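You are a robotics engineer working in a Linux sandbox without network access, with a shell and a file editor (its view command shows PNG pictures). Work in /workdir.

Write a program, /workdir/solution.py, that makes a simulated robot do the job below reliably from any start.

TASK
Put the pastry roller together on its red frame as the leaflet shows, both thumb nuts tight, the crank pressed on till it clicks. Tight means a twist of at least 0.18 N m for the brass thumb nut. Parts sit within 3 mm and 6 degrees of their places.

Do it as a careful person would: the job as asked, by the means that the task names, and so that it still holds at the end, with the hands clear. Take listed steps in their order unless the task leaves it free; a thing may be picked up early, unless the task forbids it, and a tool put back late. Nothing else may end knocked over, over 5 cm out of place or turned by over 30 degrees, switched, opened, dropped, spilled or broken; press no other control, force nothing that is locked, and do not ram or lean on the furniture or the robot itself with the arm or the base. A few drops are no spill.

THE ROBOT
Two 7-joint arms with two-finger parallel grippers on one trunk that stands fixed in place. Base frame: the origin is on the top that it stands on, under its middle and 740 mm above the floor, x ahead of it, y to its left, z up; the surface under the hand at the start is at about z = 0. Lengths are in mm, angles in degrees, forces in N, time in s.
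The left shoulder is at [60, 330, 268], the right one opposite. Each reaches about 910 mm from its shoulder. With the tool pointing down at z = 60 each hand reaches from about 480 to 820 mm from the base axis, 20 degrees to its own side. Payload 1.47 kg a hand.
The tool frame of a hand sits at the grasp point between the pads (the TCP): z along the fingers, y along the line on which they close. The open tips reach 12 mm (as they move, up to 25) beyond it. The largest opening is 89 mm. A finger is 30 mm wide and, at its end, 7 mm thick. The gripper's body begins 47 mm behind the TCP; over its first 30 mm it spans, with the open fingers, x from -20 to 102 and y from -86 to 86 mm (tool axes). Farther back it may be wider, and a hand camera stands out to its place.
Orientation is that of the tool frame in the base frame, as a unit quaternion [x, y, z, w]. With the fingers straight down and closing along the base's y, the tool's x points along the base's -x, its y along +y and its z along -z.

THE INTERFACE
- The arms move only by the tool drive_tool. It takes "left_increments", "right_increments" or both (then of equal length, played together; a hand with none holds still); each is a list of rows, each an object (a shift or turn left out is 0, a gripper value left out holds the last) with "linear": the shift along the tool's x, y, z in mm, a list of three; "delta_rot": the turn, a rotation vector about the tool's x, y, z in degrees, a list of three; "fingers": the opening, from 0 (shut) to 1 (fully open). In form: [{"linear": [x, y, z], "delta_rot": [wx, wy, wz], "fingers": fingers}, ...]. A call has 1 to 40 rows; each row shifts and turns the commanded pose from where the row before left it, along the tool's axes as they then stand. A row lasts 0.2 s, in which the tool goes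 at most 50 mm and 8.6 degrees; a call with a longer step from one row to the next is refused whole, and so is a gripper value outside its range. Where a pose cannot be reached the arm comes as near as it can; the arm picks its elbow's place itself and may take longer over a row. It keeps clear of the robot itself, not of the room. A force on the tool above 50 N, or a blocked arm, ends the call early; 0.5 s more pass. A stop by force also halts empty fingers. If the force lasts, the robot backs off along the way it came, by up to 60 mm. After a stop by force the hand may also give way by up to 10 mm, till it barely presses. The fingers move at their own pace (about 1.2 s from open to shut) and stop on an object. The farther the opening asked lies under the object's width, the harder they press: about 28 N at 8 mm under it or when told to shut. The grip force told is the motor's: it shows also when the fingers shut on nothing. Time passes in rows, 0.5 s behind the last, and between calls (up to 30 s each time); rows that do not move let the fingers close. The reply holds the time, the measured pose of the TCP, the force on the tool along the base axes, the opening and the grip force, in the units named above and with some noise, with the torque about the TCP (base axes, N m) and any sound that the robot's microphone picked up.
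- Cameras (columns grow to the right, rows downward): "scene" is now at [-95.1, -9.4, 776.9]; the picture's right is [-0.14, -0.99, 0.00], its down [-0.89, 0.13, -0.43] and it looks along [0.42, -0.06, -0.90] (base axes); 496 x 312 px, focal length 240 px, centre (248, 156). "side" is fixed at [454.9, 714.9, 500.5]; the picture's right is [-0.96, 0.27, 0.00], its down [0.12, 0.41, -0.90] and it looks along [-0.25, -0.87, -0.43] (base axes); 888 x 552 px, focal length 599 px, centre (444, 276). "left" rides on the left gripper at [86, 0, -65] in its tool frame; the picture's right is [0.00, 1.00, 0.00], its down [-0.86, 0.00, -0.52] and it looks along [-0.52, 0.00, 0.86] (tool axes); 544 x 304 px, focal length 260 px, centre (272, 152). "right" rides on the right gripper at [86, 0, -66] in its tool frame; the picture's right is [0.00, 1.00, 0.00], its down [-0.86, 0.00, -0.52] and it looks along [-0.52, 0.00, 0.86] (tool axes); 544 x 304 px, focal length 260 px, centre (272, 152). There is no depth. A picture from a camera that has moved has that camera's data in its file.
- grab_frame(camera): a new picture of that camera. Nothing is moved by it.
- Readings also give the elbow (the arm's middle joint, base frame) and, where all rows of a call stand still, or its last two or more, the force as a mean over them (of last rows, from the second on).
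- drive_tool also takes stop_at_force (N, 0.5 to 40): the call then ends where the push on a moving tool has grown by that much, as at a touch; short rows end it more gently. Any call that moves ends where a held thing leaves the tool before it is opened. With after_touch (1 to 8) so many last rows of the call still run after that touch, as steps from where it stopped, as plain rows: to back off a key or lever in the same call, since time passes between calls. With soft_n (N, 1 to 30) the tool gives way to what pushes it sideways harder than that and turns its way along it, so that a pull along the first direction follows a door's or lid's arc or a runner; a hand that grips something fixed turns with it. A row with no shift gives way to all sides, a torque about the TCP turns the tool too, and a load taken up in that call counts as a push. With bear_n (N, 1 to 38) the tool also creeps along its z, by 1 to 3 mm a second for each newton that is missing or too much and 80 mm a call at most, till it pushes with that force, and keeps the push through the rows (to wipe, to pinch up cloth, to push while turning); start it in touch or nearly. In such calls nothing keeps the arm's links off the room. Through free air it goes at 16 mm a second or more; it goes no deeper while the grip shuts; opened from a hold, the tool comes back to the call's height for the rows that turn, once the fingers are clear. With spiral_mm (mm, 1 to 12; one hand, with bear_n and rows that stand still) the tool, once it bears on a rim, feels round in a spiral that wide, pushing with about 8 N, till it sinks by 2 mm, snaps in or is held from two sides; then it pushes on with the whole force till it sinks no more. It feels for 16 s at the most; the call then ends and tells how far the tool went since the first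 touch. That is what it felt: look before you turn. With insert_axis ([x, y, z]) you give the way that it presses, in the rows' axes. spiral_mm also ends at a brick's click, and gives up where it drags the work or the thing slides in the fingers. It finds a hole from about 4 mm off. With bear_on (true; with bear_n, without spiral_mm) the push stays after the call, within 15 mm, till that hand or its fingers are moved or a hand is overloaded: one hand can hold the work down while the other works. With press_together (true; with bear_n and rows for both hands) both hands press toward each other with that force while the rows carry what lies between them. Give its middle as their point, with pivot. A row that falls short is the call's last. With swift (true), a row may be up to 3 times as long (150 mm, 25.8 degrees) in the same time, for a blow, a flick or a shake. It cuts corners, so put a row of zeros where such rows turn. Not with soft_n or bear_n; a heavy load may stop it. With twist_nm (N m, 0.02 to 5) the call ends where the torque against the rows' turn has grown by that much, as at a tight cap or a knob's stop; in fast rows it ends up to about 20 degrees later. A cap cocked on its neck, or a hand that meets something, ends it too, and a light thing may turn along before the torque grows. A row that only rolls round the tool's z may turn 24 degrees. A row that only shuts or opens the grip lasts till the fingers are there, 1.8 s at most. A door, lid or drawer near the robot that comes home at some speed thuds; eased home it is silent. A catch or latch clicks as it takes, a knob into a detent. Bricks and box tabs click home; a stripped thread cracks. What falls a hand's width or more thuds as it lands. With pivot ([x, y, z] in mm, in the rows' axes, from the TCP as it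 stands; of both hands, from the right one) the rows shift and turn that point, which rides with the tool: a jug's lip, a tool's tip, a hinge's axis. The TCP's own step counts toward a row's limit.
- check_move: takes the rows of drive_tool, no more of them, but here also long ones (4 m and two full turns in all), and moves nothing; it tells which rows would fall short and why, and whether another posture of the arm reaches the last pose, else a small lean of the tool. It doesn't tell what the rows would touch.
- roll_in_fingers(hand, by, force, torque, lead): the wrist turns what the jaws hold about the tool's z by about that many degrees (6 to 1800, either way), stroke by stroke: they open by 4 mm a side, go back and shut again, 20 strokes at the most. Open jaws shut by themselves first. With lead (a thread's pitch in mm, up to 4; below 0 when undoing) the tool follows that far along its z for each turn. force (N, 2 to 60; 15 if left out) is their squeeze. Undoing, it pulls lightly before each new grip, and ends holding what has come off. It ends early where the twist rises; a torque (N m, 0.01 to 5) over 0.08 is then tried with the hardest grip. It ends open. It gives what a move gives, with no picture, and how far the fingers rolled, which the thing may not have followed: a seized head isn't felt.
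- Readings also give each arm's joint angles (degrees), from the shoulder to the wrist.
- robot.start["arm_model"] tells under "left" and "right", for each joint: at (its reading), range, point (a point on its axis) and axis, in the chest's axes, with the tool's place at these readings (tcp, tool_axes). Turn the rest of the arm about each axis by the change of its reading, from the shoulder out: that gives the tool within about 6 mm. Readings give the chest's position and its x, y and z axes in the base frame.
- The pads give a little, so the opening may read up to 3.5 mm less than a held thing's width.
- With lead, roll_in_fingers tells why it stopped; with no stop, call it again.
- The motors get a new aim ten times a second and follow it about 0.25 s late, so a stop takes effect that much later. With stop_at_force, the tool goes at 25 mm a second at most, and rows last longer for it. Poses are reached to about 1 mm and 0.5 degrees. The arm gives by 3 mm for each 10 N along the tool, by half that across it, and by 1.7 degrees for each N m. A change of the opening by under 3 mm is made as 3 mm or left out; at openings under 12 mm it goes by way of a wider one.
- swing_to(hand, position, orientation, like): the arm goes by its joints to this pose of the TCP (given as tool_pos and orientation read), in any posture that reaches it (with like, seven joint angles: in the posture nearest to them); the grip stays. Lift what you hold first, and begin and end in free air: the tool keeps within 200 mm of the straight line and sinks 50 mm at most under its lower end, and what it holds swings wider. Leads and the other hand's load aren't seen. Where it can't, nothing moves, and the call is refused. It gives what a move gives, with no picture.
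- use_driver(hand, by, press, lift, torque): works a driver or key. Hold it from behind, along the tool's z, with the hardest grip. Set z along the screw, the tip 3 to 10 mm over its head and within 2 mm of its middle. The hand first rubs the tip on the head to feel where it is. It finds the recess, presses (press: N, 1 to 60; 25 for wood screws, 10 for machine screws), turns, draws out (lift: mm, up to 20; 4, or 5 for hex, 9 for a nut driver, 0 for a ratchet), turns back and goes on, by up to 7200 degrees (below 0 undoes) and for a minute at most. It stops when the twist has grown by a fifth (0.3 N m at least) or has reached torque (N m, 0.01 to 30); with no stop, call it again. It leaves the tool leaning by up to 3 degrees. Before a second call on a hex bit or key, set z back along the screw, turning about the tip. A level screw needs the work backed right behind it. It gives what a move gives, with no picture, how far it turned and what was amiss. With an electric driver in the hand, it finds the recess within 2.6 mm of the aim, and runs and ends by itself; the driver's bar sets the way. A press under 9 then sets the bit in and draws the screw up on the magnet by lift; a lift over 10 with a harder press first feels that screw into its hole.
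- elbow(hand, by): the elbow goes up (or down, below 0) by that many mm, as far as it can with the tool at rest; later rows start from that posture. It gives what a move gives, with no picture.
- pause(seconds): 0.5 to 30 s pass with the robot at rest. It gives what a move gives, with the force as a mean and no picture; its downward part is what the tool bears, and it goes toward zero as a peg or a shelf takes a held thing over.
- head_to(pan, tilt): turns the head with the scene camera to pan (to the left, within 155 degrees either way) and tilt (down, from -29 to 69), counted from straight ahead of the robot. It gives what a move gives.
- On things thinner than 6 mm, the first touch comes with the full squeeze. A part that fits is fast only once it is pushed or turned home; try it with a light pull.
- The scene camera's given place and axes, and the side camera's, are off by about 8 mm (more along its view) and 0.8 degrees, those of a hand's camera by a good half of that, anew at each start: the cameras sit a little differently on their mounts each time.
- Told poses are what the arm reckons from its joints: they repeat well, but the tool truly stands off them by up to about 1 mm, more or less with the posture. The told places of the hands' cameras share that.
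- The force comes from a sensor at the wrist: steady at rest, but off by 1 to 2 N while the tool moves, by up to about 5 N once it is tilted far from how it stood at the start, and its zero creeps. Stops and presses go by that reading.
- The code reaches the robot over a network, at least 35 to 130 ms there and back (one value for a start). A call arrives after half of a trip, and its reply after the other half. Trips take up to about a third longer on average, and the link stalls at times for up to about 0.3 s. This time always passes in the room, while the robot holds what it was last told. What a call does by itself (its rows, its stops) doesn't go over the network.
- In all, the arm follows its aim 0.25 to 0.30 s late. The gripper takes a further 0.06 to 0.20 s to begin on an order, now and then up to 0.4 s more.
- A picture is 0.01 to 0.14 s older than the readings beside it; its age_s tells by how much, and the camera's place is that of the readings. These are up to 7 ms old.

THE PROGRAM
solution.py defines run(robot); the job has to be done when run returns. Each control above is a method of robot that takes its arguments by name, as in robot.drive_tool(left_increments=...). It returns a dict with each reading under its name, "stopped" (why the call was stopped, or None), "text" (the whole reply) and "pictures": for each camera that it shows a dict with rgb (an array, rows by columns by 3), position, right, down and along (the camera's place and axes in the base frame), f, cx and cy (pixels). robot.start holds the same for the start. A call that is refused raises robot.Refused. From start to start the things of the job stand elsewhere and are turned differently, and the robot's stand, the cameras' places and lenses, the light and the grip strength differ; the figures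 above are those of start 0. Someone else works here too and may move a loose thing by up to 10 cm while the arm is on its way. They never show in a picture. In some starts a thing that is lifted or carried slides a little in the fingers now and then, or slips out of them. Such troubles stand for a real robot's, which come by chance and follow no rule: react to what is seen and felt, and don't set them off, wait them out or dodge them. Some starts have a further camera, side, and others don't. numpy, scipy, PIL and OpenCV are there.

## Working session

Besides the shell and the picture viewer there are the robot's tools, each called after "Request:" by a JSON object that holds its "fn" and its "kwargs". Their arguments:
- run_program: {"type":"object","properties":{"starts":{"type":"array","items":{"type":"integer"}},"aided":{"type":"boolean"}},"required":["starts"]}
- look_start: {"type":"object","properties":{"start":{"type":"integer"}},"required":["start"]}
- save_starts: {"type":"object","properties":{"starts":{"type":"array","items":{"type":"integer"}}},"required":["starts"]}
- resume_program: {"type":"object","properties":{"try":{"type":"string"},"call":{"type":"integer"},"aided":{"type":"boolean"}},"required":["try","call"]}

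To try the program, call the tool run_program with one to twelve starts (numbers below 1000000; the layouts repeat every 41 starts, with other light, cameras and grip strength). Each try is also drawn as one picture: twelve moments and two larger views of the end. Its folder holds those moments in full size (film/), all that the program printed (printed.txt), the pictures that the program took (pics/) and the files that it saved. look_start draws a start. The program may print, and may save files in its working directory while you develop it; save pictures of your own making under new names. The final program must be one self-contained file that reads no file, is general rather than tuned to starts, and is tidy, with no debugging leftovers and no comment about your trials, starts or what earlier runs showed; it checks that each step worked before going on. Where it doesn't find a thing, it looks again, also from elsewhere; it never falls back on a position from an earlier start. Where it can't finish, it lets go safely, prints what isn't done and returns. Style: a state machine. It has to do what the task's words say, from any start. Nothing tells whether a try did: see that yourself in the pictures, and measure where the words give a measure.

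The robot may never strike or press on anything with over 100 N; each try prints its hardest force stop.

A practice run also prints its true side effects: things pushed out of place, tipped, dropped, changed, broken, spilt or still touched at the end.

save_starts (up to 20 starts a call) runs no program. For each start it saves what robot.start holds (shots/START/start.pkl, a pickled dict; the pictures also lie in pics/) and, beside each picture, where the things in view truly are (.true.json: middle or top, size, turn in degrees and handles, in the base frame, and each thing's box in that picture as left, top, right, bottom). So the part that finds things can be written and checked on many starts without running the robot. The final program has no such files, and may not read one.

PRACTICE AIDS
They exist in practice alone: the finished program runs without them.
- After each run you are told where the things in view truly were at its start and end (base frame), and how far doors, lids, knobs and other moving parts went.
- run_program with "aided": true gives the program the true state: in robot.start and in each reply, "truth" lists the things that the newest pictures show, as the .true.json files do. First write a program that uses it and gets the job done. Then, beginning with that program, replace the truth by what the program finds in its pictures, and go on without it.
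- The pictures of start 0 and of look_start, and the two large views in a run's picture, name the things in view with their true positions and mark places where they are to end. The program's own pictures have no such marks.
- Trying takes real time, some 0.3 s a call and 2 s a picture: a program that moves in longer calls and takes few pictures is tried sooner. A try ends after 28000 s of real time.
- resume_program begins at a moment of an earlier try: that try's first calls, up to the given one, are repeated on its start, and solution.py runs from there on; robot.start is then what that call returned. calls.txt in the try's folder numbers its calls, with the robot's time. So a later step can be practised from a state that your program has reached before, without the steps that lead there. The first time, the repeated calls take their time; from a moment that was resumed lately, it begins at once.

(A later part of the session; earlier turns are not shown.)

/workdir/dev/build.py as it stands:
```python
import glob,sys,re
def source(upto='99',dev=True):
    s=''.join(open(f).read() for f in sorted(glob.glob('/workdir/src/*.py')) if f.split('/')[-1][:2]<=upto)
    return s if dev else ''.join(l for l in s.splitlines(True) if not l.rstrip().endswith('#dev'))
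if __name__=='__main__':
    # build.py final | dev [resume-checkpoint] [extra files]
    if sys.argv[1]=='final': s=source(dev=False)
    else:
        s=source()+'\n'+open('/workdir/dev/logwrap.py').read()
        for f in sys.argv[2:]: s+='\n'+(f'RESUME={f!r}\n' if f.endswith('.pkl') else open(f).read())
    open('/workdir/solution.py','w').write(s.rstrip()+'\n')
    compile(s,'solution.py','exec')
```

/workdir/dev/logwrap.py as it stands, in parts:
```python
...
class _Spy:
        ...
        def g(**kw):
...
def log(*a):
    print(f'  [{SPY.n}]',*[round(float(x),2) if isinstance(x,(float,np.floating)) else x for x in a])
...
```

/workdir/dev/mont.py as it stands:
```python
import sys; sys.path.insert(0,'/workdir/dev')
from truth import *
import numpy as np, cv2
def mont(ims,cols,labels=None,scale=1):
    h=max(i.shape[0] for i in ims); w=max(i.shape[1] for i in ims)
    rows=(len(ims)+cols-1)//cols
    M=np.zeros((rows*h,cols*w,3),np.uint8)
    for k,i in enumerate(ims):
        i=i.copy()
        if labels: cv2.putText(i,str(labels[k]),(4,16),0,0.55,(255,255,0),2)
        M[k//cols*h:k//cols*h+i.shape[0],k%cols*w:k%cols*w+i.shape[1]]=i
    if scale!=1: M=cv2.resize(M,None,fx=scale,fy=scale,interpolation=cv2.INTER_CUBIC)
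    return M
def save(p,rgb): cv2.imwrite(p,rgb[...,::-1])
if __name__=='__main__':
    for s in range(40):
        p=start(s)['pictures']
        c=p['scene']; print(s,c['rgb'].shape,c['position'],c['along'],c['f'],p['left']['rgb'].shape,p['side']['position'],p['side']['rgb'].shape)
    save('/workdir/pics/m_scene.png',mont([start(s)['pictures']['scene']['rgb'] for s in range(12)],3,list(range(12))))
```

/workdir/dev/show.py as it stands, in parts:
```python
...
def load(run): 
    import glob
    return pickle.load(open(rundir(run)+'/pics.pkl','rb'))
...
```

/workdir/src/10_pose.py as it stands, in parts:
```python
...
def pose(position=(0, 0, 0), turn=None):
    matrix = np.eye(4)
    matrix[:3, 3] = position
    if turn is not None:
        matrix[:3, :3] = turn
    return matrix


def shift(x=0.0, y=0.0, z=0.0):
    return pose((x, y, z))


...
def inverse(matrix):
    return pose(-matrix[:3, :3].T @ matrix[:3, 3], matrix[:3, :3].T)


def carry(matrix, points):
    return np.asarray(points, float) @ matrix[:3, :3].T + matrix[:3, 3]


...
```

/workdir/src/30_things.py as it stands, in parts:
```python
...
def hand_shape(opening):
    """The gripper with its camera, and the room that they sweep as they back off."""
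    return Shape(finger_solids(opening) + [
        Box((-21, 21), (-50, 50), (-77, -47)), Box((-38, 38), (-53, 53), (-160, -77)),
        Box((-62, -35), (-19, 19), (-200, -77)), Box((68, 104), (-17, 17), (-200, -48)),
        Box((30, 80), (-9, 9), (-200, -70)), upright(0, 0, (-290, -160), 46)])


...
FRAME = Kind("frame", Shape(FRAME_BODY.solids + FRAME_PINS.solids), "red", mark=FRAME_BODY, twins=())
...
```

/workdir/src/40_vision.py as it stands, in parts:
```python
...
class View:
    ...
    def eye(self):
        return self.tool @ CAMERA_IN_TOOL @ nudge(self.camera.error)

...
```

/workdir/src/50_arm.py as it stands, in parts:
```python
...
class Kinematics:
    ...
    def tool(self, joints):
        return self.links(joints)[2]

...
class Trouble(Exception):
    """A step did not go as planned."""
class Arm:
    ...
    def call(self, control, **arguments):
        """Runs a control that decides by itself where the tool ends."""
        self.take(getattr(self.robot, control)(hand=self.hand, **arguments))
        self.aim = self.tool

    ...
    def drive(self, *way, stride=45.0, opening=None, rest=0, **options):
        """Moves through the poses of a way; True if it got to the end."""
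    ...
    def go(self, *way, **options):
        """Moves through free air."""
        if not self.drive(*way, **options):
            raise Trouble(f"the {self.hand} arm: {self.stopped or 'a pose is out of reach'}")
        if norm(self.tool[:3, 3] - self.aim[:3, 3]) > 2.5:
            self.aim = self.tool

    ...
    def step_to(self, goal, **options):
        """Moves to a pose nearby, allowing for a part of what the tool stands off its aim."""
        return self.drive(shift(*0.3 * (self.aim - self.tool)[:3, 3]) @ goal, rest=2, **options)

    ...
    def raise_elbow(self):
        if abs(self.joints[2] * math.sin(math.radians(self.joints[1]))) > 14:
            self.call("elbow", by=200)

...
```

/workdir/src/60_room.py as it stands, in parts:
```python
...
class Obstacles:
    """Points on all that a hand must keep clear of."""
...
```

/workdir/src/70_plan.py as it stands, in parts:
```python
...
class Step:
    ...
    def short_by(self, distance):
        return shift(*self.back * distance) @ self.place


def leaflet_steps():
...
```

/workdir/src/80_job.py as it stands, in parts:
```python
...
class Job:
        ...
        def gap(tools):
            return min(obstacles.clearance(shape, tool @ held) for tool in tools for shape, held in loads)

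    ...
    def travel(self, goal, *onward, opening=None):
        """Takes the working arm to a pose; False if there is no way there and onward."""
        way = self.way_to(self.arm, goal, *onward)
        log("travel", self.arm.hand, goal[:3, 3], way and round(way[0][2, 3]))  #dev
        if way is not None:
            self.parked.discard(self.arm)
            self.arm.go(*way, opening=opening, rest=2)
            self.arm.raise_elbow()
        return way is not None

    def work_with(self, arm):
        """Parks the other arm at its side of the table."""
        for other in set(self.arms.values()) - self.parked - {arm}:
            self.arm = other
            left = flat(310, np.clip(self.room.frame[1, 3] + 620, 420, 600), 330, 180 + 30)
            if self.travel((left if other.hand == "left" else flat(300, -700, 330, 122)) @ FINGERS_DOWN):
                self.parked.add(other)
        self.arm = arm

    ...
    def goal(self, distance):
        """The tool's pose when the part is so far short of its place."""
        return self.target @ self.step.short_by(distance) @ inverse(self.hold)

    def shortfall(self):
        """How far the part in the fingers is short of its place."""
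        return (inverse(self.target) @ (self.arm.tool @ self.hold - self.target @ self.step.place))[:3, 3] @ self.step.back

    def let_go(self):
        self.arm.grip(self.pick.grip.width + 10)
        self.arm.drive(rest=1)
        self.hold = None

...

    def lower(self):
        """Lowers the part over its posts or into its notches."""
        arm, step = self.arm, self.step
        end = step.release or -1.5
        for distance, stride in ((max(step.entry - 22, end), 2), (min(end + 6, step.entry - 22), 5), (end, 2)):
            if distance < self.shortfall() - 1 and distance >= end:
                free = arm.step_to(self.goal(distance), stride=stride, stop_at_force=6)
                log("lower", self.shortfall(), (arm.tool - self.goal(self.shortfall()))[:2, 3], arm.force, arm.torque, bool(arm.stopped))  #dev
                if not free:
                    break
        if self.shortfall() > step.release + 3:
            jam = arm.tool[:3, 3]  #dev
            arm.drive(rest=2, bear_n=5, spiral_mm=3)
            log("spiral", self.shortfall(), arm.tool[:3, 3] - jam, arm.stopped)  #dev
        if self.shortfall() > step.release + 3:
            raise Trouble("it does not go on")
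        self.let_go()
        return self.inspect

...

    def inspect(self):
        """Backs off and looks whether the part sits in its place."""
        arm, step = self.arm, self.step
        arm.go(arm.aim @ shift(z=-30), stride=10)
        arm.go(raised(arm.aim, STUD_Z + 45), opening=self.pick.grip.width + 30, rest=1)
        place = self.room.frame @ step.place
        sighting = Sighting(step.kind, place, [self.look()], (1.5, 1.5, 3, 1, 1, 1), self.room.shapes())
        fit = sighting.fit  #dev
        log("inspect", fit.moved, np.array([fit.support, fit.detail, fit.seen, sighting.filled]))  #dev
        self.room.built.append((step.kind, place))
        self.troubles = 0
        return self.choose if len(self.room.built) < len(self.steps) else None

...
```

View /workdir/pics/a.png

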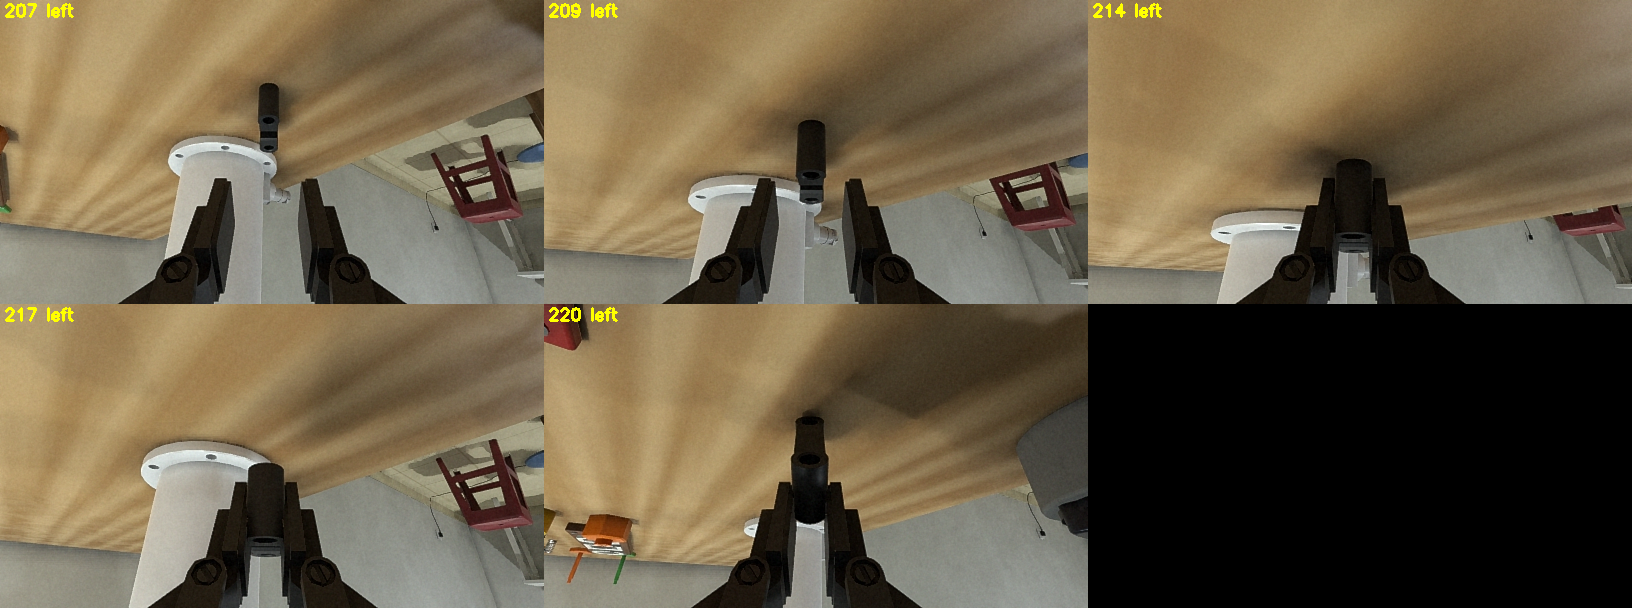

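```bash
cd /workdir; ls runs/019_start3/film runs/019_start3; cat runs/019_start3/printed.txt | tail -20; python3 - <<'E'
import sys; sys.path.insert(0,'/workdir/dev')
from show import *
import glob
fs=sorted(glob.glob('/workdir/runs/019_start3/film/*'))[-2:]
ims=[np.array(Image.open(f).convert('RGB')) for f in fs]
print([i.shape for i in ims])
save('/workdir/pics/a.png',mont(ims,2,None,1.0))
E
cat dev/show.py
```

```text
runs/019_start3:
calls.txt
cp
film
film.png
log.pkl
out.txt
pics
pics.pkl
printed.txt
solution.py

runs/019_start3/film:
00_0s.png
01_9s.png
02_9s.png
03_16s.png
04_21s.png
05_21s.png
06_27s.png
07_27s.png
08_35s.png
09_41s.png
10_41s.png
11_41s.png
lower left block: the left arm: stopped in row 27 (left hand): the arm was blocked; the commanded pose is now the measured one
[26] t=41 == recover (lower left block)
clock 41.3 real 67 cpu 1

import sys,pickle; sys.path.insert(0,'/workdir/dev')
from mont import *
def load(run): 
    import glob
    return pickle.load(open(rundir(run)+'/pics.pkl','rb'))
def rundir(run):
    import glob,os
    return f'/workdir/runs/{run}' if os.path.isdir(f'/workdir/runs/{run}') else glob.glob(f'/workdir/runs/{run}*')[0]
def crop(im,x0,y0,w,h,s,g=1.0):
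    c=im[y0:y0+h,x0:x0+w]
    c=(255*(c/255.)**g).astype(np.uint8)
    return cv2.resize(c,None,fx=s,fy=s,interpolation=cv2.INTER_CUBIC)Traceback (most recent call last):
  File "<stdin>", line 5, in <module>
NameError: name 'Image' is not defined
```

View /workdir/runs/019_start3/film.png

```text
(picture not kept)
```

```bash
cd /workdir; python3 - <<'E'
import re
p='src/80_job.py'; s=open(p).read()
def rep(a,b,cnt=1):
    global s
    assert s.count(a)>=1,(a,s.count(a))
    s=s.replace(a,b) if cnt==0 else s.replace(a,b,cnt)
rep('''            self.arm.go(*way, opening=opening, rest=2)
            self.arm.raise_elbow()
''','''            for leg in np.array_split(way, math.ceil(len(way) / 12)):
                self.arm.go(*leg, opening=opening, rest=2 * np.array_equal(leg[-1], goal))
                self.arm.raise_elbow()
''')
rep("np.clip(self.room.frame[1, 3] + 620, 420, 600)","np.clip(self.room.frame[1, 3] + 660, 330, 600)")
a=s.index('    def lower(self):'); b=s.index('    def inspect(self):')
s=s[:a]+'''    def sink(self, end):
        """Moves the part on till it is so far short of its place; False if it meets something."""
        mouth = self.step.entry - 22
        for distance, stride in ((max(mouth, end), 2), (min(end + 6, mouth), 5), (end, 2)):
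            if end <= distance < self.shortfall() - 1:
                free = self.arm.step_to(self.goal(distance), stride=stride, stop_at_force=6)
                log("sink", self.shortfall(), (self.arm.tool - self.goal(self.shortfall()))[:2, 3], self.arm.force, self.arm.torque, free)  #dev
                if not free:
                    return False
        return True

    def feel(self):
        """Feels round for the holes; True if the part went on."""
        arm, before = self.arm, self.shortfall()
        jam = arm.tool[:3, 3]  #dev
        arm.drive(rest=2, bear_n=5, spiral_mm=3, insert_axis=(-self.step.back @ (inverse(self.target) @ arm.aim)[:3, :3]).tolist())
        arm.aim = pose(arm.tool[:3, 3], arm.aim[:3, :3])
        self.target = shift(*(arm.tool - self.goal(self.shortfall()))[:3, 3]) @ self.target
        log("feel", self.shortfall(), arm.tool[:3, 3] - jam, arm.stopped)  #dev
        return self.shortfall() < before - 1.5

    def lower(self):
        """Lowers the part over its posts or into its notches."""
        step = self.step
        while not self.sink(step.release or -1.5) and self.shortfall() > step.release + 2:
            if not self.feel():
                raise Trouble("it does not go on")
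        self.let_go()
        return self.inspect

    def screw(self):
        """Sets the nut on its stud and turns it tight."""
        arm = self.arm
        self.sink(-1.5)
        return None

    def press(self):
        return None

'''+s[b:]
open(p,'w').write(s)
E
python3 dev/build.py dev; python3 - <<'E'
exec(open('/workdir/dev/lab.py').read())
steps=leaflet_steps(); built=[(FRAME,np.eye(4))]
for st in steps:
    cloud=np.vstack([carry(p,k.cloud) for k,p in built])
    print(st.label,[tuple(round(Obstacles.gap(hand_shape(round(g.width+o)),st.short_by(st.release)@g.tool,cloud),1) for o in (0,10)) for g in st.grips])
    built.append((st.kind,st.place))
E
```

```text
lower left block [(np.float64(4.7), np.float64(5.0)), (np.float64(4.7), np.float64(5.0))]
lower right block [(np.float64(4.7), np.float64(5.0)), (np.float64(4.7), np.float64(5.0))]
wooden roller [(np.float64(6.6), np.float64(6.6)), (np.float64(8.2), np.float64(8.2)), (np.float64(8.2), np.float64(8.2)), (np.float64(6.6), np.float64(6.6)), (np.float64(8.2), np.float64(8.2)), (np.float64(8.2), np.float64(8.2))]
left spacer [(np.float64(2.3), np.float64(2.5)), (np.float64(2.3), np.float64(2.5))]
right spacer [(np.float64(2.3), np.float64(2.5)), (np.float64(2.3), np.float64(2.5))]
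upper left block [(np.float64(4.7), np.float64(9.2)), (np.float64(4.7), np.float64(9.2))]
upper right block [(np.float64(4.7), np.float64(9.2)), (np.float64(4.7), np.float64(9.2))]
white roller [(np.float64(17.3), np.float64(21.2)), (np.float64(17.3), np.float64(21.8)), (np.float64(11.3), np.float64(11.3)), (np.float64(17.3), np.float64(21.2)), (np.float64(17.3), np.float64(21.8)), (np.float64(11.3), np.float64(11.3))]
bridge [(np.float64(3.5), np.float64(6.9)), (np.float64(3.5), np.float64(6.9))]
left thumb nut [(np.float64(7.2), np.float64(7.9)), (np.float64(7.0), np.float64(7.7)), (np.float64(7.2), np.float64(7.9)), (np.float64(7.0), np.float64(7.7))]
right thumb nut [(np.float64(7.2), np.float64(7.9)), (np.float64(7.0), np.float64(7.7)), (np.float64(7.2), np.float64(7.9)), (np.float64(7.0), np.float64(7.7))]
chute [(np.float64(1.8), np.float64(-1.3)), (np.float64(1.8), np.float64(-1.3)), (np.float64(1.8), np.float64(-1.3)), (np.float64(1.8), np.float64(-1.3))]
crank [(np.float64(5.4), np.float64(4.0)), (np.float64(7.9), np.float64(4.0))]
```

Request:
{"fn": "run_program", "kwargs": {"starts": [0,2,4,5], "aided": true}}

```text
start 0: the program ran to its end; ended at 505 s after 366 calls; force stops 0; side effects: roller nut1 is still touched; picture: runs/020_start0/film.png
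truly, at the start (base frame, mm): bearing block middle [266.0, 285.0, 15.0], turned 63.0 degrees; bearing block middle [434.0, 80.0, 15.0], turned -17.0 degrees; roller spacer middle [401.0, -126.0, 5.0], turned 155.0 degrees; bearing block middle [150.0, -175.0, 15.0], turned 127.0 degrees; bearing block middle [165.0, 166.0, 15.0], turned 44.0 degrees; roller spacer middle [146.0, -51.0, 5.0], turned -49.0 degrees; wooden drive roller middle [320.0, -207.0, 18.0], turned -79.0 degrees; white top roller middle [362.0, -294.0, 18.0], turned -82.0 degrees; roller bridge middle [314.0, 134.0, 12.0], turned -176.0 degrees; feed chute middle [161.0, -287.0, 9.0], turned -87.0 degrees; brass thumb nut middle [94.0, 30.0, 9.0], turned -5.0 degrees; brass thumb nut middle [394.0, 12.0, 9.0], turned 163.0 degrees; roller crank middle [371.0, -379.0, 10.0], turned 15.0 degrees; pastry roller leaflet middle [568.0, -67.0, 133.0], turned -90.0 degrees; pink tiffin tier middle [275.0, -560.0, 15.0], turned 0.0 degrees; blue tiffin lid middle [275.0, -688.0, 14.0], turned 0.0 degrees
truly, at the end (base frame, mm): bearing block middle [290.0, -130.0, 70.0], turned -90.0 degrees; bearing block middle [290.0, 10.0, 70.0], turned -90.0 degrees; roller spacer middle [290.0, 10.0, 89.0], turned 90.0 degrees; bearing block middle [290.0, -130.0, 109.0], turned -90.0 degrees; bearing block middle [290.0, 10.0, 109.0], turned -90.0 degrees; roller spacer middle [290.0, -130.0, 89.0], turned -90.0 degrees; wooden drive roller middle [290.0, -69.0, 79.0], turned 180.0 degrees; white top roller middle [290.0, -60.0, 118.0], turned 0.0 degrees; roller bridge middle [290.0, -60.0, 136.0], turned -90.0 degrees; feed chute middle [161.0, -287.0, 9.0], turned -87.0 degrees; brass thumb nut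 middle [94.0, 30.0, 9.0], turned -5.0 degrees; brass thumb nut middle [270.0, 10.0, 164.0], turned 137.0 degrees; roller crank middle [371.0, -379.0, 10.0], turned 15.0 degrees; pastry roller leaflet middle [568.0, -67.0, 133.0], turned -90.0 degrees; green stamp button middle [400.0, 612.0, 10.0], turned -90.0 degrees; orange stamp button middle [400.0, 540.0, 10.0], turned -90.0 degrees
  [366] TEXT stopped in row 7 (right hand): the force on the tool changed by as much as was asked; the commanded pose now lies on the row's line, as far along as the tool got
  [366] sink 7.27 [ 0.12 -0.5 ] [0.2 0.1 0.7] [-0.03  0.06 -0.01] False
clock 505.3 real 620 cpu 20

start 2: the program ran to its end; ended at 561 s after 388 calls; force stops 0; side effects: roller nut1 is still touched; picture: runs/020_start2/film.png
truly, at the start (base frame, mm): bearing block middle [154.0, -195.0, 15.0], turned -41.0 degrees; bearing block middle [160.0, -102.0, 15.0], turned -127.0 degrees; roller spacer middle [466.0, -312.0, 5.0], turned 62.0 degrees; bearing block middle [205.0, -423.0, 15.0], turned -19.0 degrees; bearing block middle [181.0, 69.0, 15.0], turned -90.0 degrees; roller spacer middle [294.0, -84.0, 5.0], turned -16.0 degrees; wooden drive roller middle [361.0, -410.0, 18.0], turned -95.0 degrees; white top roller middle [358.0, -485.0, 18.0], turned -93.0 degrees; roller bridge middle [406.0, -71.0, 12.0], turned 139.0 degrees; feed chute middle [154.0, -530.0, 9.0], turned -99.0 degrees; brass thumb nut middle [159.0, -260.0, 9.0], turned -121.0 degrees; brass thumb nut middle [543.0, 75.0, 9.0], turned -157.0 degrees; roller crank middle [415.0, -575.0, 10.0], turned -15.0 degrees; pastry roller leaflet middle [622.0, -263.0, 133.0], turned -91.0 degrees
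truly, at the end (base frame, mm): bearing block middle [340.0, -190.0, 109.0], turned 90.0 degrees; bearing block middle [340.0, -330.0, 70.0], turned 90.0 degrees; roller spacer middle [340.0, -330.0, 89.0], turned -90.0 degrees; bearing block middle [340.0, -330.0, 109.0], turned 90.0 degrees; bearing block middle [341.0, -190.0, 70.0], turned -90.0 degrees; roller spacer middle [340.0, -190.0, 89.0], turned -90.0 degrees; wooden drive roller middle [341.0, -271.0, 79.0], turned 180.0 degrees; white top roller middle [340.0, -260.0, 118.0], turned 0.0 degrees; roller bridge middle [340.0, -260.0, 136.0], turned -90.0 degrees; feed chute middle [154.0, -530.0, 9.0], turned -99.0 degrees; brass thumb nut middle [159.0, -260.0, 9.0], turned -121.0 degrees; brass thumb nut middle [321.0, -190.0, 170.0], turned 17.0 degrees; roller crank middle [415.0, -575.0, 10.0], turned -15.0 degrees; pastry roller leaflet middle [622.0, -263.0, 133.0], turned -91.0 degrees; stamp spring middle [390.0, 412.0, 11.0], turned -90.0 degrees; stamp spring middle [390.0, 340.0, 11.0], turned -90.0 degrees
  [388] TEXT stopped in row 5 (right hand): the force on the tool changed by as much as was asked; the commanded pose now lies on the row's line, as far along as the tool got
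  [388] sink 12.8 [ 0.5  -0.45] [ 0.  -0.2 -0.4] [ 0.07  0.12 -0.01] False
clock 560.8 real 683 cpu 19

start 4: the program ran to its end; ended at 152 s after 100 calls; force stops 0; side effects: none; picture: runs/020_start4/film.png
truly, at the start (base frame, mm): bearing block middle [172.0, -44.0, 15.0], turned -2.0 degrees; bearing block middle [194.0, -128.0, 15.0], turned -112.0 degrees; roller spacer middle [457.0, 123.0, 5.0], turned 55.0 degrees; bearing block middle [440.0, 28.0, 15.0], turned -137.0 degrees; bearing block middle [163.0, 43.0, 15.0], turned -143.0 degrees; roller spacer middle [469.0, -59.0, 5.0], turned 49.0 degrees; wooden drive roller middle [346.0, -194.0, 18.0], turned -87.0 degrees; white top roller middle [400.0, -283.0, 18.0], turned -86.0 degrees; roller bridge middle [141.0, 193.0, 12.0], turned -107.0 degrees; feed chute middle [228.0, -330.0, 9.0], turned 20.0 degrees; brass thumb nut middle [280.0, 180.0, 9.0], turned -97.0 degrees; brass thumb nut middle [259.0, 274.0, 9.0], turned -45.0 degrees; roller crank middle [455.0, -373.0, 10.0], turned 14.0 degrees; pastry roller leaflet middle [623.0, -39.0, 133.0], turned -91.0 degrees
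truly, at the end (base frame, mm): bearing block middle [172.0, -44.0, 15.0], turned -2.0 degrees; bearing block middle [194.0, -128.0, 15.0], turned -112.0 degrees; roller spacer middle [457.0, 123.0, 5.0], turned 55.0 degrees; bearing block middle [340.0, 10.0, 70.0], turned -90.0 degrees; bearing block middle [340.0, -130.0, 70.0], turned 90.0 degrees; roller spacer middle [469.0, -59.0, 5.0], turned 49.0 degrees; wooden drive roller middle [346.0, -194.0, 18.0], turned -87.0 degrees; white top roller middle [400.0, -283.0, 18.0], turned -86.0 degrees; roller bridge middle [141.0, 193.0, 12.0], turned -107.0 degrees; feed chute middle [228.0, -330.0, 9.0], turned 20.0 degrees; brass thumb nut middle [280.0, 180.0, 9.0], turned -97.0 degrees; brass thumb nut middle [259.0, 274.0, 9.0], turned -45.0 degrees; roller crank middle [455.0, -373.0, 10.0], turned 14.0 degrees; pastry roller leaflet middle [623.0, -39.0, 133.0], turned -91.0 degrees; stamp spring middle [390.0, 612.0, 11.0], turned -90.0 degrees; stamp spring middle [390.0, 540.0, 11.0], turned -90.0 degrees
wooden roller: no hand can get at it
[100] t=152 == recover (wooden roller)
clock 151.5 real 178 cpu 13

start 5: the program ran to its end; ended at 442 s after 283 calls; force stops 0; side effects: none; picture: runs/020_start5/film.png
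truly, at the start (base frame, mm): bearing block middle [173.0, -123.0, 15.0], turned 128.0 degrees; bearing block middle [208.0, 153.0, 15.0], turned -69.0 degrees; roller spacer middle [174.0, 64.0, 5.0], turned -120.0 degrees; bearing block middle [433.0, -113.0, 15.0], turned 160.0 degrees; bearing block middle [380.0, 147.0, 15.0], turned -58.0 degrees; roller spacer middle [386.0, 71.0, 5.0], turned 2.0 degrees; wooden drive roller middle [374.0, -266.0, 18.0], turned -85.0 degrees; white top roller middle [354.0, -338.0, 18.0], turned -81.0 degrees; roller bridge middle [484.0, 151.0, 12.0], turned -91.0 degrees; feed chute middle [518.0, -500.0, 9.0], turned -75.0 degrees; brass thumb nut middle [416.0, -27.0, 9.0], turned -163.0 degrees; brass thumb nut middle [210.0, -61.0, 9.0], turned 155.0 degrees; roller crank middle [323.0, -423.0, 10.0], turned 3.0 degrees; pink tiffin tier middle [325.0, -610.0, 15.0], turned 0.0 degrees; blue tiffin lid middle [325.0, -738.0, 14.0], turned 0.0 degrees; green tiffin tier middle [145.0, -610.0, 15.0], turned 0.0 degrees
truly, at the end (base frame, mm): bearing block middle [340.0, -180.0, 109.0], turned 90.0 degrees; bearing block middle [340.0, -40.0, 109.0], turned -91.0 degrees; roller spacer middle [340.0, -180.0, 90.0], turned 90.0 degrees; bearing block middle [341.0, -40.0, 70.0], turned 89.0 degrees; bearing block middle [339.0, -180.0, 70.0], turned -91.0 degrees; roller spacer middle [340.0, -40.0, 90.0], turned -90.0 degrees; wooden drive roller middle [340.0, -119.0, 80.0], turned 179.0 degrees; white top roller middle [357.0, -343.0, 18.0], turned -78.0 degrees; roller bridge middle [484.0, 151.0, 12.0], turned -91.0 degrees; feed chute middle [518.0, -500.0, 9.0], turned -75.0 degrees; brass thumb nut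 middle [416.0, -27.0, 9.0], turned -163.0 degrees; brass thumb nut middle [210.0, -61.0, 9.0], turned 155.0 degrees; roller crank middle [323.0, -423.0, 10.0], turned 3.0 degrees; pink tiffin tier middle [325.0, -610.0, 15.0], turned 0.0 degrees; pastry roller leaflet middle [618.0, -161.0, 133.0], turned -89.0 degrees; stamp spring middle [390.0, 562.0, 11.0], turned -90.0 degrees
white roller: the right arm: stopped in row 4 (right hand): the held thing left the tool; the commanded pose is now the measured one
[283] t=442 == recover (white roller)
clock 442.2 real 493 cpu 15
```

```bash
cd /workdir; grep -v "TEXT stopped in row .* changed by as much" runs/020_start0/out.txt | cut -c1-170 | sed -n '/== choose (white roller)/,$p' | head -120
```

```text
[287] t=408 == choose (white roller)
  [287] try white roller True right 0.3 [ 361.19 -294.09   17.65] [ 0.  0. -1.] 54
  [288] travel right [ 373.07 -292.43  137.71] 225
[289] t=411 == approach (white roller)
  [290] confirm white roller [ 361.65 -293.98   17.86] [ 0.46  0.11  0.2  -0.    0.   -0.07] [0.83 0.92 0.49 1.   0.96 1.  ]
  [292] confirm white roller [ 361.69 -294.01   17.93] [ 0.03 -0.03  0.27  0.   -0.   -0.05] [0.83 0.9  0.57 1.   0.95 1.  ]
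  [294] at grasp [ 0.08 -0.36  0.11] [0.2 0.2 0.6]
[294] t=417 == grasp (white roller)
  [297] gripped 35.3 [0.1 0.1 0.8] [-0.05  0.08  0.03  0.   -0.   -0.03] [0.77 0.45 0.55]
  [300] load 35.3 [ 0.14  0.    0.12  0.    0.38 -0.  ] [0.86 0.38 0.55 0.91]
[300] t=422 == offer (white roller)
  [301] travel right [289.81 -47.83 204.82] 130
  [304] load 35.3 [ 0.21  0.   -0.15  0.    0.16  0.  ] [0.83 0.45 0.55 0.97]
  [306] load 35.3 [ 0.22  0.   -0.18  0.    0.16  0.  ] [0.82 0.49 0.55 0.97]
  [306] target [-0.16  0.01  0.06 -0.    0.   -0.09] [0.8 0.3]
  [307] aim [ 0.53 -0.08  0.42] [ 0.01 -0.21 -0.02]
  [308] aim [ 0.33 -0.38  0.12] [ 0.01 -0.21 -0.02]
[308] t=432 == lower (white roller)
  [309] sink 4.72 [ 0.03 -0.38] [ 0.3  0.  -1.3] [0.02 0.05 0.  ] True
  [310] sink -0.28 [ 0.23 -0.08] [0.7 1.1 3.1] [-0.04  0.04  0.03] True
[312] t=440 == inspect (white roller)
  [315] inspect [-0.06  0.45  0.33  0.45 -0.   -0.01] [0.91 0.79 0.92 0.97]
[315] t=443 == choose (bridge)
  [315] try bridge True right 0.91 [314.55 134.52  12.  ] [-0.  0. -1.] 39.2
  [316] travel right [314.55 134.52 141.92] 225
[318] t=448 == approach (bridge)
  [319] confirm bridge [314.2  134.25  12.23] [-0.35 -0.26  0.23 -0.    0.   -0.04] [0.9  0.91 0.83 1.   0.88 1.  ]
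  [321] confirm bridge [314.2  134.4   12.27] [-0.    0.15  0.27 -0.    0.    0.  ] [0.86 0.86 0.83 0.97 0.86 1.  ]
  [323] at grasp [ 0.36  0.52 -0.18] [0.2 0.1 0.6]
[323] t=453 == grasp (bridge)
  [326] gripped 22.1 [0.3 0.  0.5] [-0.52 -0.12  0.01  0.   -0.   -0.07] [0.65 0.87 0.5 ]
  [329] load 22.1 [ 0.    0.    0.13  0.    0.11 -0.  ] [0.78 0.82 0.5  0.89]
[329] t=458 == offer (bridge)
  [330] travel right [289.73 -59.56 244.19] 225
  [333] load 22.1 [ 0.13 -0.   -0.83  0.   -0.04 -0.  ] [0.78 0.62 0.5  0.89]
  [335] load 22.1 [ 0.14 -0.   -0.85  0.   -0.04 -0.  ] [0.76 0.63 0.5  0.89]
  [335] target [-0.2   0.19  0.01 -0.   -0.    0.05] [0.8  0.15]
  [336] aim [-0.23  0.06  0.9 ] [-0.19 -0.1  -0.2 ]
  [337] aim [-0.23 -0.34  0.2 ] [-0.19 -0.1  -0.2 ]
[337] t=469 == lower (bridge)
  [338] sink 16.3 [ 0.27 -0.64] [ 0.2  0.2 -1.1] [0.02 0.02 0.  ] True
  [339] sink 5.2 [ 0.17 -0.64] [ 0.3  0.1 -1. ] [0.01 0.03 0.02] True
  [340] sink -0.2 [ 0.47 -0.44] [0.1 0.1 0.2] [ 0.11  0.06 -0.01] True
[342] t=478 == inspect (bridge)
  [345] inspect [ 0.16  0.36 -0.3  -0.12 -0.02  0.19] [0.88 0.82 0.97 0.93]
[345] t=480 == choose (left thumb nut)
  [345] try left thumb nut True right 0.0 [394.43  11.95   8.65] [-0. -0. -1.] 43.6
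  [346] travel right [394.43  11.95 136.76] 207
[347] t=484 == approach (left thumb nut)
  [348] confirm thumb nut [393.56  11.61   8.63] [-0.86 -0.34 -0.02 -0.   -0.    0.  ] [0.91 0.92 0.9  1.   0.98 1.  ]
  [350] confirm thumb nut [393.68  11.61   8.45] [ 0.12 -0.   -0.2  -0.   -0.   -0.  ] [0.87 0.82 0.91 1.   0.93 1.  ]
  [352] at grasp [-0.06  0.11 -1.44] [0.3 0.1 0.6]
[352] t=490 == grasp (left thumb nut)
  [355] gripped 25.2 [0.1 0.  0.7] [ 0.09 -0.3  -0.02  0.   -0.    0.  ] [0.81 0.85 0.59]
  [358] load 25.2 [-0.6  -0.    0.73  0.   -0.22  0.  ] [0.87 0.85 0.59 0.9 ]
[358] t=495 == offer (left thumb nut)
  [359] travel right [269.99  10.45 240.22] 180
  [361] load 25.2 [-0.8  -0.    0.9   0.   -0.22  0.  ] [0.88 0.83 0.59 0.91]
  [363] load 25.2 [-0.91 -0.    0.88  0.    0.7  -0.  ] [0.9  0.66 0.59 0.89]
  [363] target [-0.41 -0.26  0.01 -0.    0.   -0.17] [0.83 0.15]
  [364] aim [ 0.22 -0.2   0.97] [-0.04  0.   -0.08]
  [365] aim [ 0.02 -0.5   0.97] [-0.04  0.   -0.08]
[365] t=503 == screw (left thumb nut)
  [366] sink 7.27 [ 0.12 -0.5 ] [0.2 0.1 0.7] [-0.03  0.06 -0.01] False
clock 505.3 real 620 cpu 20
```

```bash
cd /workdir; tail -22 runs/020_start5/out.txt | cut -c1-200; echo; tail -8 runs/020_start4/out.txt | cut -c1-200; echo; grep sighting runs/020_start4/out.txt; tail -18 runs/020_start2/out.txt | cut -c1-200
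```

```text
  [260] sink 52.16 [-0.18  0.07] [ 0.1  0.4 -0.5] [-0.02  0.03  0.01] False
  [261] TEXT the left tool went since the first touch: [-0.8, 0.7, 0.1]
  [261] TEXT stopped in row 2 (left hand): it sank and bears again, or is held from two sides; the commanded pose is now the measured one
  [261] feel -0.24 [ -0.9   0.9 -52.4] stopped in row 2 (left hand): it sank and bears again, or is held from two sides; the commanded pose is now the measured one
  [262] sink -0.34 [ 0.1 -0.2] [0.5 0.2 2.2] [-0.05  0.07 -0.01] True
[264] t=414 == inspect (upper right block)
  [267] inspect [-0.55  0.13 -1.28  0.17 -0.11  0.28] [0.81 0.72 0.9  0.49]
[267] t=416 == choose (white roller)
  [267] try white roller True right 0.43 [ 354.57 -338.31   17.65] [-0. -0. -1.] 54
  [268] travel left [310.   549.88 330.  ] 207
  [271] TEXT left hand out of reach, approached as far as the arm can: row 1
  [272] travel right [ 366.4  -336.34  137.71] 330
[273] t=431 == approach (white roller)
  [274] confirm white roller [ 353.81 -337.35   17.64] [-0.76  0.96 -0.02 -0.    0.    0.  ] [0.82 0.93 0.37 1.   0.96 1.  ]
  [276] confirm white roller [ 353.58 -337.41   17.6 ] [-0.23 -0.06 -0.06  0.   -0.    0.01] [0.85 0.91 0.59 1.   0.95 1.  ]
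  [278] at grasp [ 0.07  0.08 -0.49] [-0.4  0.3  1. ]
[278] t=437 == grasp (white roller)
  [281] gripped 35.1 [-0.6  0.2  1.2] [-0.34  0.04 -0.06 -0.    0.    0.2 ] [0.73 0.4  0.49]
  [283] TEXT stopped in row 4 (right hand): the held thing left the tool; the commanded pose is now the measured one
white roller: the right arm: stopped in row 4 (right hand): the held thing left the tool; the commanded pose is now the measured one
[283] t=442 == recover (white roller)
clock 442.2 real 493 cpu 15

  [94] sink 26.84 [-0.5   0.54] [ 0.1  0.3 -0.5] [-0.05  0.02  0.  ] True
  [95] sink 21.14 [-0.2   0.84] [ 0.2  0.1 -0.2] [-0.02  0.02  0.  ] True
[97] t=149 == inspect (lower right block)
  [100] inspect [ 0.01 -0.09  0.59 -0.39  0.   -0.52] [0.89 0.75 0.77 0.28]
[100] t=152 == choose (wooden roller)
wooden roller: no hand can get at it
[100] t=152 == recover (wooden roller)
clock 151.5 real 178 cpu 13

  [42] sighting bearing block [ 194.01 -128.02   14.3 ] 158.23 0.95
  [42] sighting bearing block [440.24  28.07  14.56] 132.96 0.95
  [42] sighting bearing block [172.37 -43.8   14.48] 88.68 0.95
  [42] sighting bearing block [163.8   42.    14.76] 127.62 0.92
  [42] sighting bearing block [441.64 369.89  15.07] 120.75 0.37
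  [42] sighting bearing block [ 33.34 -18.6   14.99] 59.65 0.11
  [42] sighting bearing block [ 745.67 -308.19   15.  ] 91.07 0.01
  [42] sighting wooden roller [ 346.09 -194.53   16.95] 93.08 0.75
  [42] sighting spacer [468.68 -58.16   4.28] 139.65 0.97
  [42] sighting spacer [457.22 123.36   4.41] 144.79 0.95
  [42] sighting white roller [ 400.97 -283.66   17.18] 94.42 0.81
  [42] sighting white roller [128.91 193.3   18.07] -15.77 0.35
  [42] sighting white roller [ 110.69 -462.18   17.49] 89.88 0.2
  [42] sighting white roller [ 234.96 -317.82   17.62] 103.13 0.2
  [42] sighting white roller [592.11 156.96  17.64] 89.77 0.15
  [42] sighting bridge [141.58 191.83  12.21] -16.43 0.82
  [42] sighting bridge [ 414.27 -290.29   11.96] 94.45 0.26
  [42] sighting bridge [ 388.49 -286.34   12.  ] 85.65 0.15
  [42] sighting thumb nut [259.27 273.79   8.79] 158.23 0.89
  [42] sighting thumb nut [280.31 179.53   8.63] 149.6 0.79
  [42] sighting chute [ 228.95 -330.1     8.45] 109.62 0.92
  [42] sighting chute [ 413.45 -299.74    9.15] 94.42 0.29
  [42] sighting chute [  98.92 -477.41    7.86] 90.26 0.29
  [42] sighting chute [ 391.39 -301.54    8.98] 94.25 0.28
  [42] sighting chute [20.27  8.19  8.91] 35.06 0.2
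  [42] sighting chute [ 412.82 -274.46    9.  ] 85.92 0.12
  [42] sighting chute [603.42 144.8    9.21] 89.94 0.08
  [42] sighting crank [ 455.99 -372.19    9.11] 13.7 0.82
  [42] sighting crank [ 509.36 -371.81    9.56] -165.29 0.37
  [42] sighting crank [ 719.1  -153.66    9.62] -112.62 0.0
[367] t=535 == approach (left thumb nut)
  [368] confirm thumb nut [543.06  75.91   8.62] [-0.87  1.99 -0.03  0.    0.   -0.  ] [0.81 0.93 0.69 1.   0.97 1.  ]
  [370] confirm thumb nut [543.24  75.86   8.41] [ 0.18 -0.04 -0.24  0.   -0.    0.  ] [0.85 0.85 0.85 1.   0.95 1.  ]
  [372] at grasp [ 0.21 -0.54 -0.04] [ 0.5 -0.4 -0.4]
[372] t=541 == grasp (left thumb nut)
  [375] gripped 25.1 [ 0.6 -0.2 -0.3] [ 0.03  0.19 -0.03 -0.   -0.   -0.  ] [0.73 0.87 0.56]
  [378] load 25.1 [-0.72 -0.    0.67  0.   -0.49  0.  ] [0.82 0.84 0.57 0.9 ]
[378] t=546 == offer (left thumb nut)
  [379] travel right [ 320.74 -190.1   238.93] 130
  [383] load 25.1 [-0.88 -0.    0.28  0.    3.19 -0.  ] [0.82 0.64 0.58 0.91]
  [385] load 25.1 [-0.08 -0.    0.03  0.    0.46  0.  ] [0.79 0.75 0.58 0.91]
  [385] target [-0.14  0.2  -0.03 -0.   -0.    0.03] [0.81 0.16]
  [386] aim [ 0.2  -0.05 -0.1 ] [-0.31 -0.24  0.06]
  [387] aim [ 0.7  -1.05  0.3 ] [-0.31 -0.4   0.07]
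[387] t=559 == screw (left thumb nut)
  [388] TEXT stopped in row 5 (right hand): the force on the tool changed by as much as was asked; the commanded pose now lies on the row's line, as far along as the tool got
  [388] sink 12.8 [ 0.5  -0.45] [ 0.  -0.2 -0.4] [ 0.07  0.12 -0.01] False
clock 560.8 real 683 cpu 19
```

```bash
cd /workdir; cat > dev/x.py <<'E'
def EXPERIMENT(job,name):
    arm=job.arm
    def tr():
        t=[x for x in (SPY.grab_frame(camera=arm.hand).get('truth') or []) if 'nut' in str(x.get('name',x))]
        print('   truth',t)
    job.sink(-1.5)
    if job.shortfall()>10: job.feel()
    tr()
    for k in range(6):
        arm.call("roll_in_fingers",by=720,lead=1.25,torque=0.25,force=15)
        log('rolled',job.shortfall(),arm.opening,arm.force,arm.torque,SPY.last['clock'],arm.joints,arm.stopped)
        tr()
        if 'twist' in arm.text and 'no stop' not in arm.text and arm.stopped: break
E
python3 dev/build.py dev /workdir/runs/020_start0/cp/0365_screw.pkl dev/x.py
```

```text
(no output)
```

Request:
{"fn": "resume_program", "kwargs": {"try": "020_start0", "call": 365, "aided": true}}

```text
start 0: the program ran to its end; ended at 673 s after 10 calls; force stops 0; side effects: none; picture: runs/021_start0/film.png
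truly, at the start (base frame, mm): bearing block middle [266.0, 285.0, 15.0], turned 63.0 degrees; bearing block middle [434.0, 80.0, 15.0], turned -17.0 degrees; roller spacer middle [401.0, -126.0, 5.0], turned 155.0 degrees; bearing block middle [150.0, -175.0, 15.0], turned 127.0 degrees; bearing block middle [165.0, 166.0, 15.0], turned 44.0 degrees; roller spacer middle [146.0, -51.0, 5.0], turned -49.0 degrees; wooden drive roller middle [320.0, -207.0, 18.0], turned -79.0 degrees; white top roller middle [362.0, -294.0, 18.0], turned -82.0 degrees; roller bridge middle [314.0, 134.0, 12.0], turned -176.0 degrees; feed chute middle [161.0, -287.0, 9.0], turned -87.0 degrees; brass thumb nut middle [94.0, 30.0, 9.0], turned -5.0 degrees; brass thumb nut middle [394.0, 12.0, 9.0], turned 163.0 degrees; roller crank middle [371.0, -379.0, 10.0], turned 15.0 degrees; pastry roller leaflet middle [568.0, -67.0, 133.0], turned -90.0 degrees; pink tiffin tier middle [275.0, -560.0, 15.0], turned 0.0 degrees; blue tiffin lid middle [275.0, -688.0, 14.0], turned 0.0 degrees
truly, at the end (base frame, mm): bearing block middle [290.0, -130.0, 70.0], turned -90.0 degrees; bearing block middle [290.0, 10.0, 70.0], turned -90.0 degrees; roller spacer middle [290.0, 10.0, 89.0], turned 90.0 degrees; bearing block middle [290.0, -130.0, 109.0], turned -90.0 degrees; bearing block middle [290.0, 10.0, 109.0], turned -90.0 degrees; roller spacer middle [290.0, -130.0, 89.0], turned -90.0 degrees; wooden drive roller middle [290.0, -69.0, 79.0], turned 180.0 degrees; white top roller middle [290.0, -60.0, 118.0], turned 0.0 degrees; roller bridge middle [290.0, -60.0, 136.0], turned -90.0 degrees; feed chute middle [161.0, -287.0, 9.0], turned -87.0 degrees; brass thumb nut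 middle [94.0, 30.0, 9.0], turned -5.0 degrees; brass thumb nut middle [270.0, 10.0, 157.0], turned 86.0 degrees; roller crank middle [371.0, -379.0, 10.0], turned 15.0 degrees; pastry roller leaflet middle [568.0, -67.0, 133.0], turned -90.0 degrees; green stamp button middle [400.0, 612.0, 10.0], turned -90.0 degrees; orange stamp button middle [400.0, 540.0, 10.0], turned -90.0 degrees
: 'brass thumb nut', 'centre': [94.0, 30.0, 9.0], 'size': [26.0, 26.0, 18.0], 'yaw': -5.0, 'tilt': 0, 'foot_top_z': [0.0, 18.0]}, {'name': 'brass thumb nut', 'centre': [270.0, 10.0, 157.0], 'size': [26.0, 26.0, 18.0], 'yaw': 86.0, 'tilt': 0, 'foot_top_z': [148.0, 166.0]}]
clock 672.7 real 785 cpu 1
```

```bash
cd /workdir; cat $(ls -d runs/* | tail -1)/out.txt | cut -c1-420
```

```text
  [366] TEXT stopped in row 8 (right hand): the force on the tool changed by as much as was asked; the commanded pose now lies on the row's line, as far along as the tool got
  [366] sink 7.27 [ 0.32 -0.5 ] [0.1 0.  0.6] [-0.04  0.04  0.  ] False
   truth [{'name': 'brass thumb nut', 'centre': [94.0, 30.0, 9.0], 'size': [26.0, 26.0, 18.0], 'yaw': -5.0, 'tilt': 0, 'foot_top_z': [0.0, 18.0]}, {'name': 'brass thumb nut', 'centre': [270.0, 10.0, 164.0], 'size': [26.0, 26.0, 18.0], 'yaw': 137.0, 'tilt': 0, 'foot_top_z': [155.0, 173.0]}]
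  [368] TEXT fingers rolled: 720.0
  [368] TEXT strokes: 5
  [368] rolled 4.87 38.4 [0.6 0.5 0.5] [-0.07  0.09  0.  ] 547.3 [ 25.1 -12.3  31.9 135.2   8.   55.7 142.4] None
   truth [{'name': 'brass thumb nut', 'centre': [94.0, 30.0, 9.0], 'size': [26.0, 26.0, 18.0], 'yaw': -5.0, 'tilt': 0, 'foot_top_z': [0.0, 18.0]}, {'name': 'brass thumb nut', 'centre': [270.0, 10.0, 162.0], 'size': [26.0, 26.0, 18.0], 'yaw': 136.0, 'tilt': 0, 'foot_top_z': [153.0, 171.0]}]
  [370] TEXT fingers rolled: 720.0
  [370] TEXT strokes: 5
  [370] rolled 2.37 38.4 [ 0.4 -0.1  0.3] [0.02 0.06 0.  ] 598.1 [  1.2 -17.3  54.4 134.7  16.6  57.1 136.2] None
   truth [{'name': 'brass thumb nut', 'centre': [94.0, 30.0, 9.0], 'size': [26.0, 26.0, 18.0], 'yaw': -5.0, 'tilt': 0, 'foot_top_z': [0.0, 18.0]}, {'name': 'brass thumb nut', 'centre': [270.0, 10.0, 159.0], 'size': [26.0, 26.0, 18.0], 'yaw': 135.0, 'tilt': 0, 'foot_top_z': [150.0, 168.0]}]
  [372] TEXT fingers rolled: 720.0
  [372] TEXT strokes: 5
  [372] rolled -1.33 38.4 [ 0.5 -0.3  0. ] [0.05 0.08 0.  ] 649.9 [ -0.6 -17.8  56.1 135.2  17.8  56.6 136.1] None
   truth [{'name': 'brass thumb nut', 'centre': [94.0, 30.0, 9.0], 'size': [26.0, 26.0, 18.0], 'yaw': -5.0, 'tilt': 0, 'foot_top_z': [0.0, 18.0]}, {'name': 'brass thumb nut', 'centre': [270.0, 10.0, 157.0], 'size': [26.0, 26.0, 18.0], 'yaw': 134.0, 'tilt': 0, 'foot_top_z': [148.0, 166.0]}]
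  [374] TEXT fingers rolled: 43.0
  [374] TEXT strokes: 3
  [374] TEXT stopped: the twist at the wrist rose to the torque asked for
  [374] rolled -2.03 38.9 [ 0.6 -0.2  0.2] [ 0.02  0.09 -0.01] 672.7 [ 19.7 -12.1  37.4 135.5   8.7  54.9  16.2] the twist at the wrist rose to the torque asked for
   truth [{'name': 'brass thumb nut', 'centre': [94.0, 30.0, 9.0], 'size': [26.0, 26.0, 18.0], 'yaw': -5.0, 'tilt': 0, 'foot_top_z': [0.0, 18.0]}, {'name': 'brass thumb nut', 'centre': [270.0, 10.0, 157.0], 'size': [26.0, 26.0, 18.0], 'yaw': 86.0, 'tilt': 0, 'foot_top_z': [148.0, 166.0]}]
clock 672.7 real 785 cpu 1
```

```bash
cd /workdir; tail -12 runs/021_start0/calls.txt | cut -c1-200; python3 - <<'E'
import pickle
L=pickle.load(open('/workdir/runs/021_start0/log.pkl','rb'))
print(L[-2][3]['text']); print({k:v for k,v in L[-2][3].items() if not k.startswith(('left','right','text','truth','chest'))})
E
```

```text
364 501.8 s drive_tool
365 503.2 s drive_tool
366 505.5 s drive_tool
367 505.6 s grab_frame
368 547.3 s roll_in_fingers
369 547.4 s grab_frame
370 598.1 s roll_in_fingers
371 598.1 s grab_frame
372 649.9 s roll_in_fingers
373 650.0 s grab_frame
374 672.7 s roll_in_fingers
375 672.8 s grab_frame
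clock: 672.7
left_tool_pos: [310.3, 600.3, 330.2]
left_orientation: [0.966, 0.258, 0.001, 0.001]
left_contact_force: [-0.4, -0.3, 0.2]
left_mean force: [-0.25, -0.22, 0.26]
left_ft_torque: [0.06, -0.06, -0.01]
left_grip_width: 0.0
left_grip_force: 22.5
left_joint angles: [-14.7, -24.6, -26.0, 121.3, -10.6, 81.1, -7.2]
left_elbow: [-22.0, 332.0, 554.0]
right_tool_pos: [269.8, 10.2, 179.2]
right_orientation: [0.953, 0.302, -0.002, 0.003]
right_contact_force: [0.6, -0.2, 0.2]
right_mean force: [0.7, -0.17, 0.24]
right_ft_torque: [0.02, 0.09, -0.01]
right_grip_width: 38.9
right_grip_force: 0.1
right_joint angles: [19.7, -12.1, 37.4, 135.5, 8.7, 54.9, 16.2]
right_elbow: [30.0, -307.0, 562.9]
chest position: [-0.1, -0.1, 267.9]
chest axes: [[1.0, 0.0, 0.0], [0.0, 1.0, 0.0], [0.0, 0.0, 1.0]]
head pan, tilt: [-8.3, 64.6]
fingers rolled: 43.0
strokes: 3
stopped: the twist at the wrist rose to the torque asked for
{'stopped': 'the twist at the wrist rose to the torque asked for', 'clock': 672.7, 'head pan, tilt': [-8.3, 64.6], 'fingers rolled': 43.0, 'strokes': 3}
```

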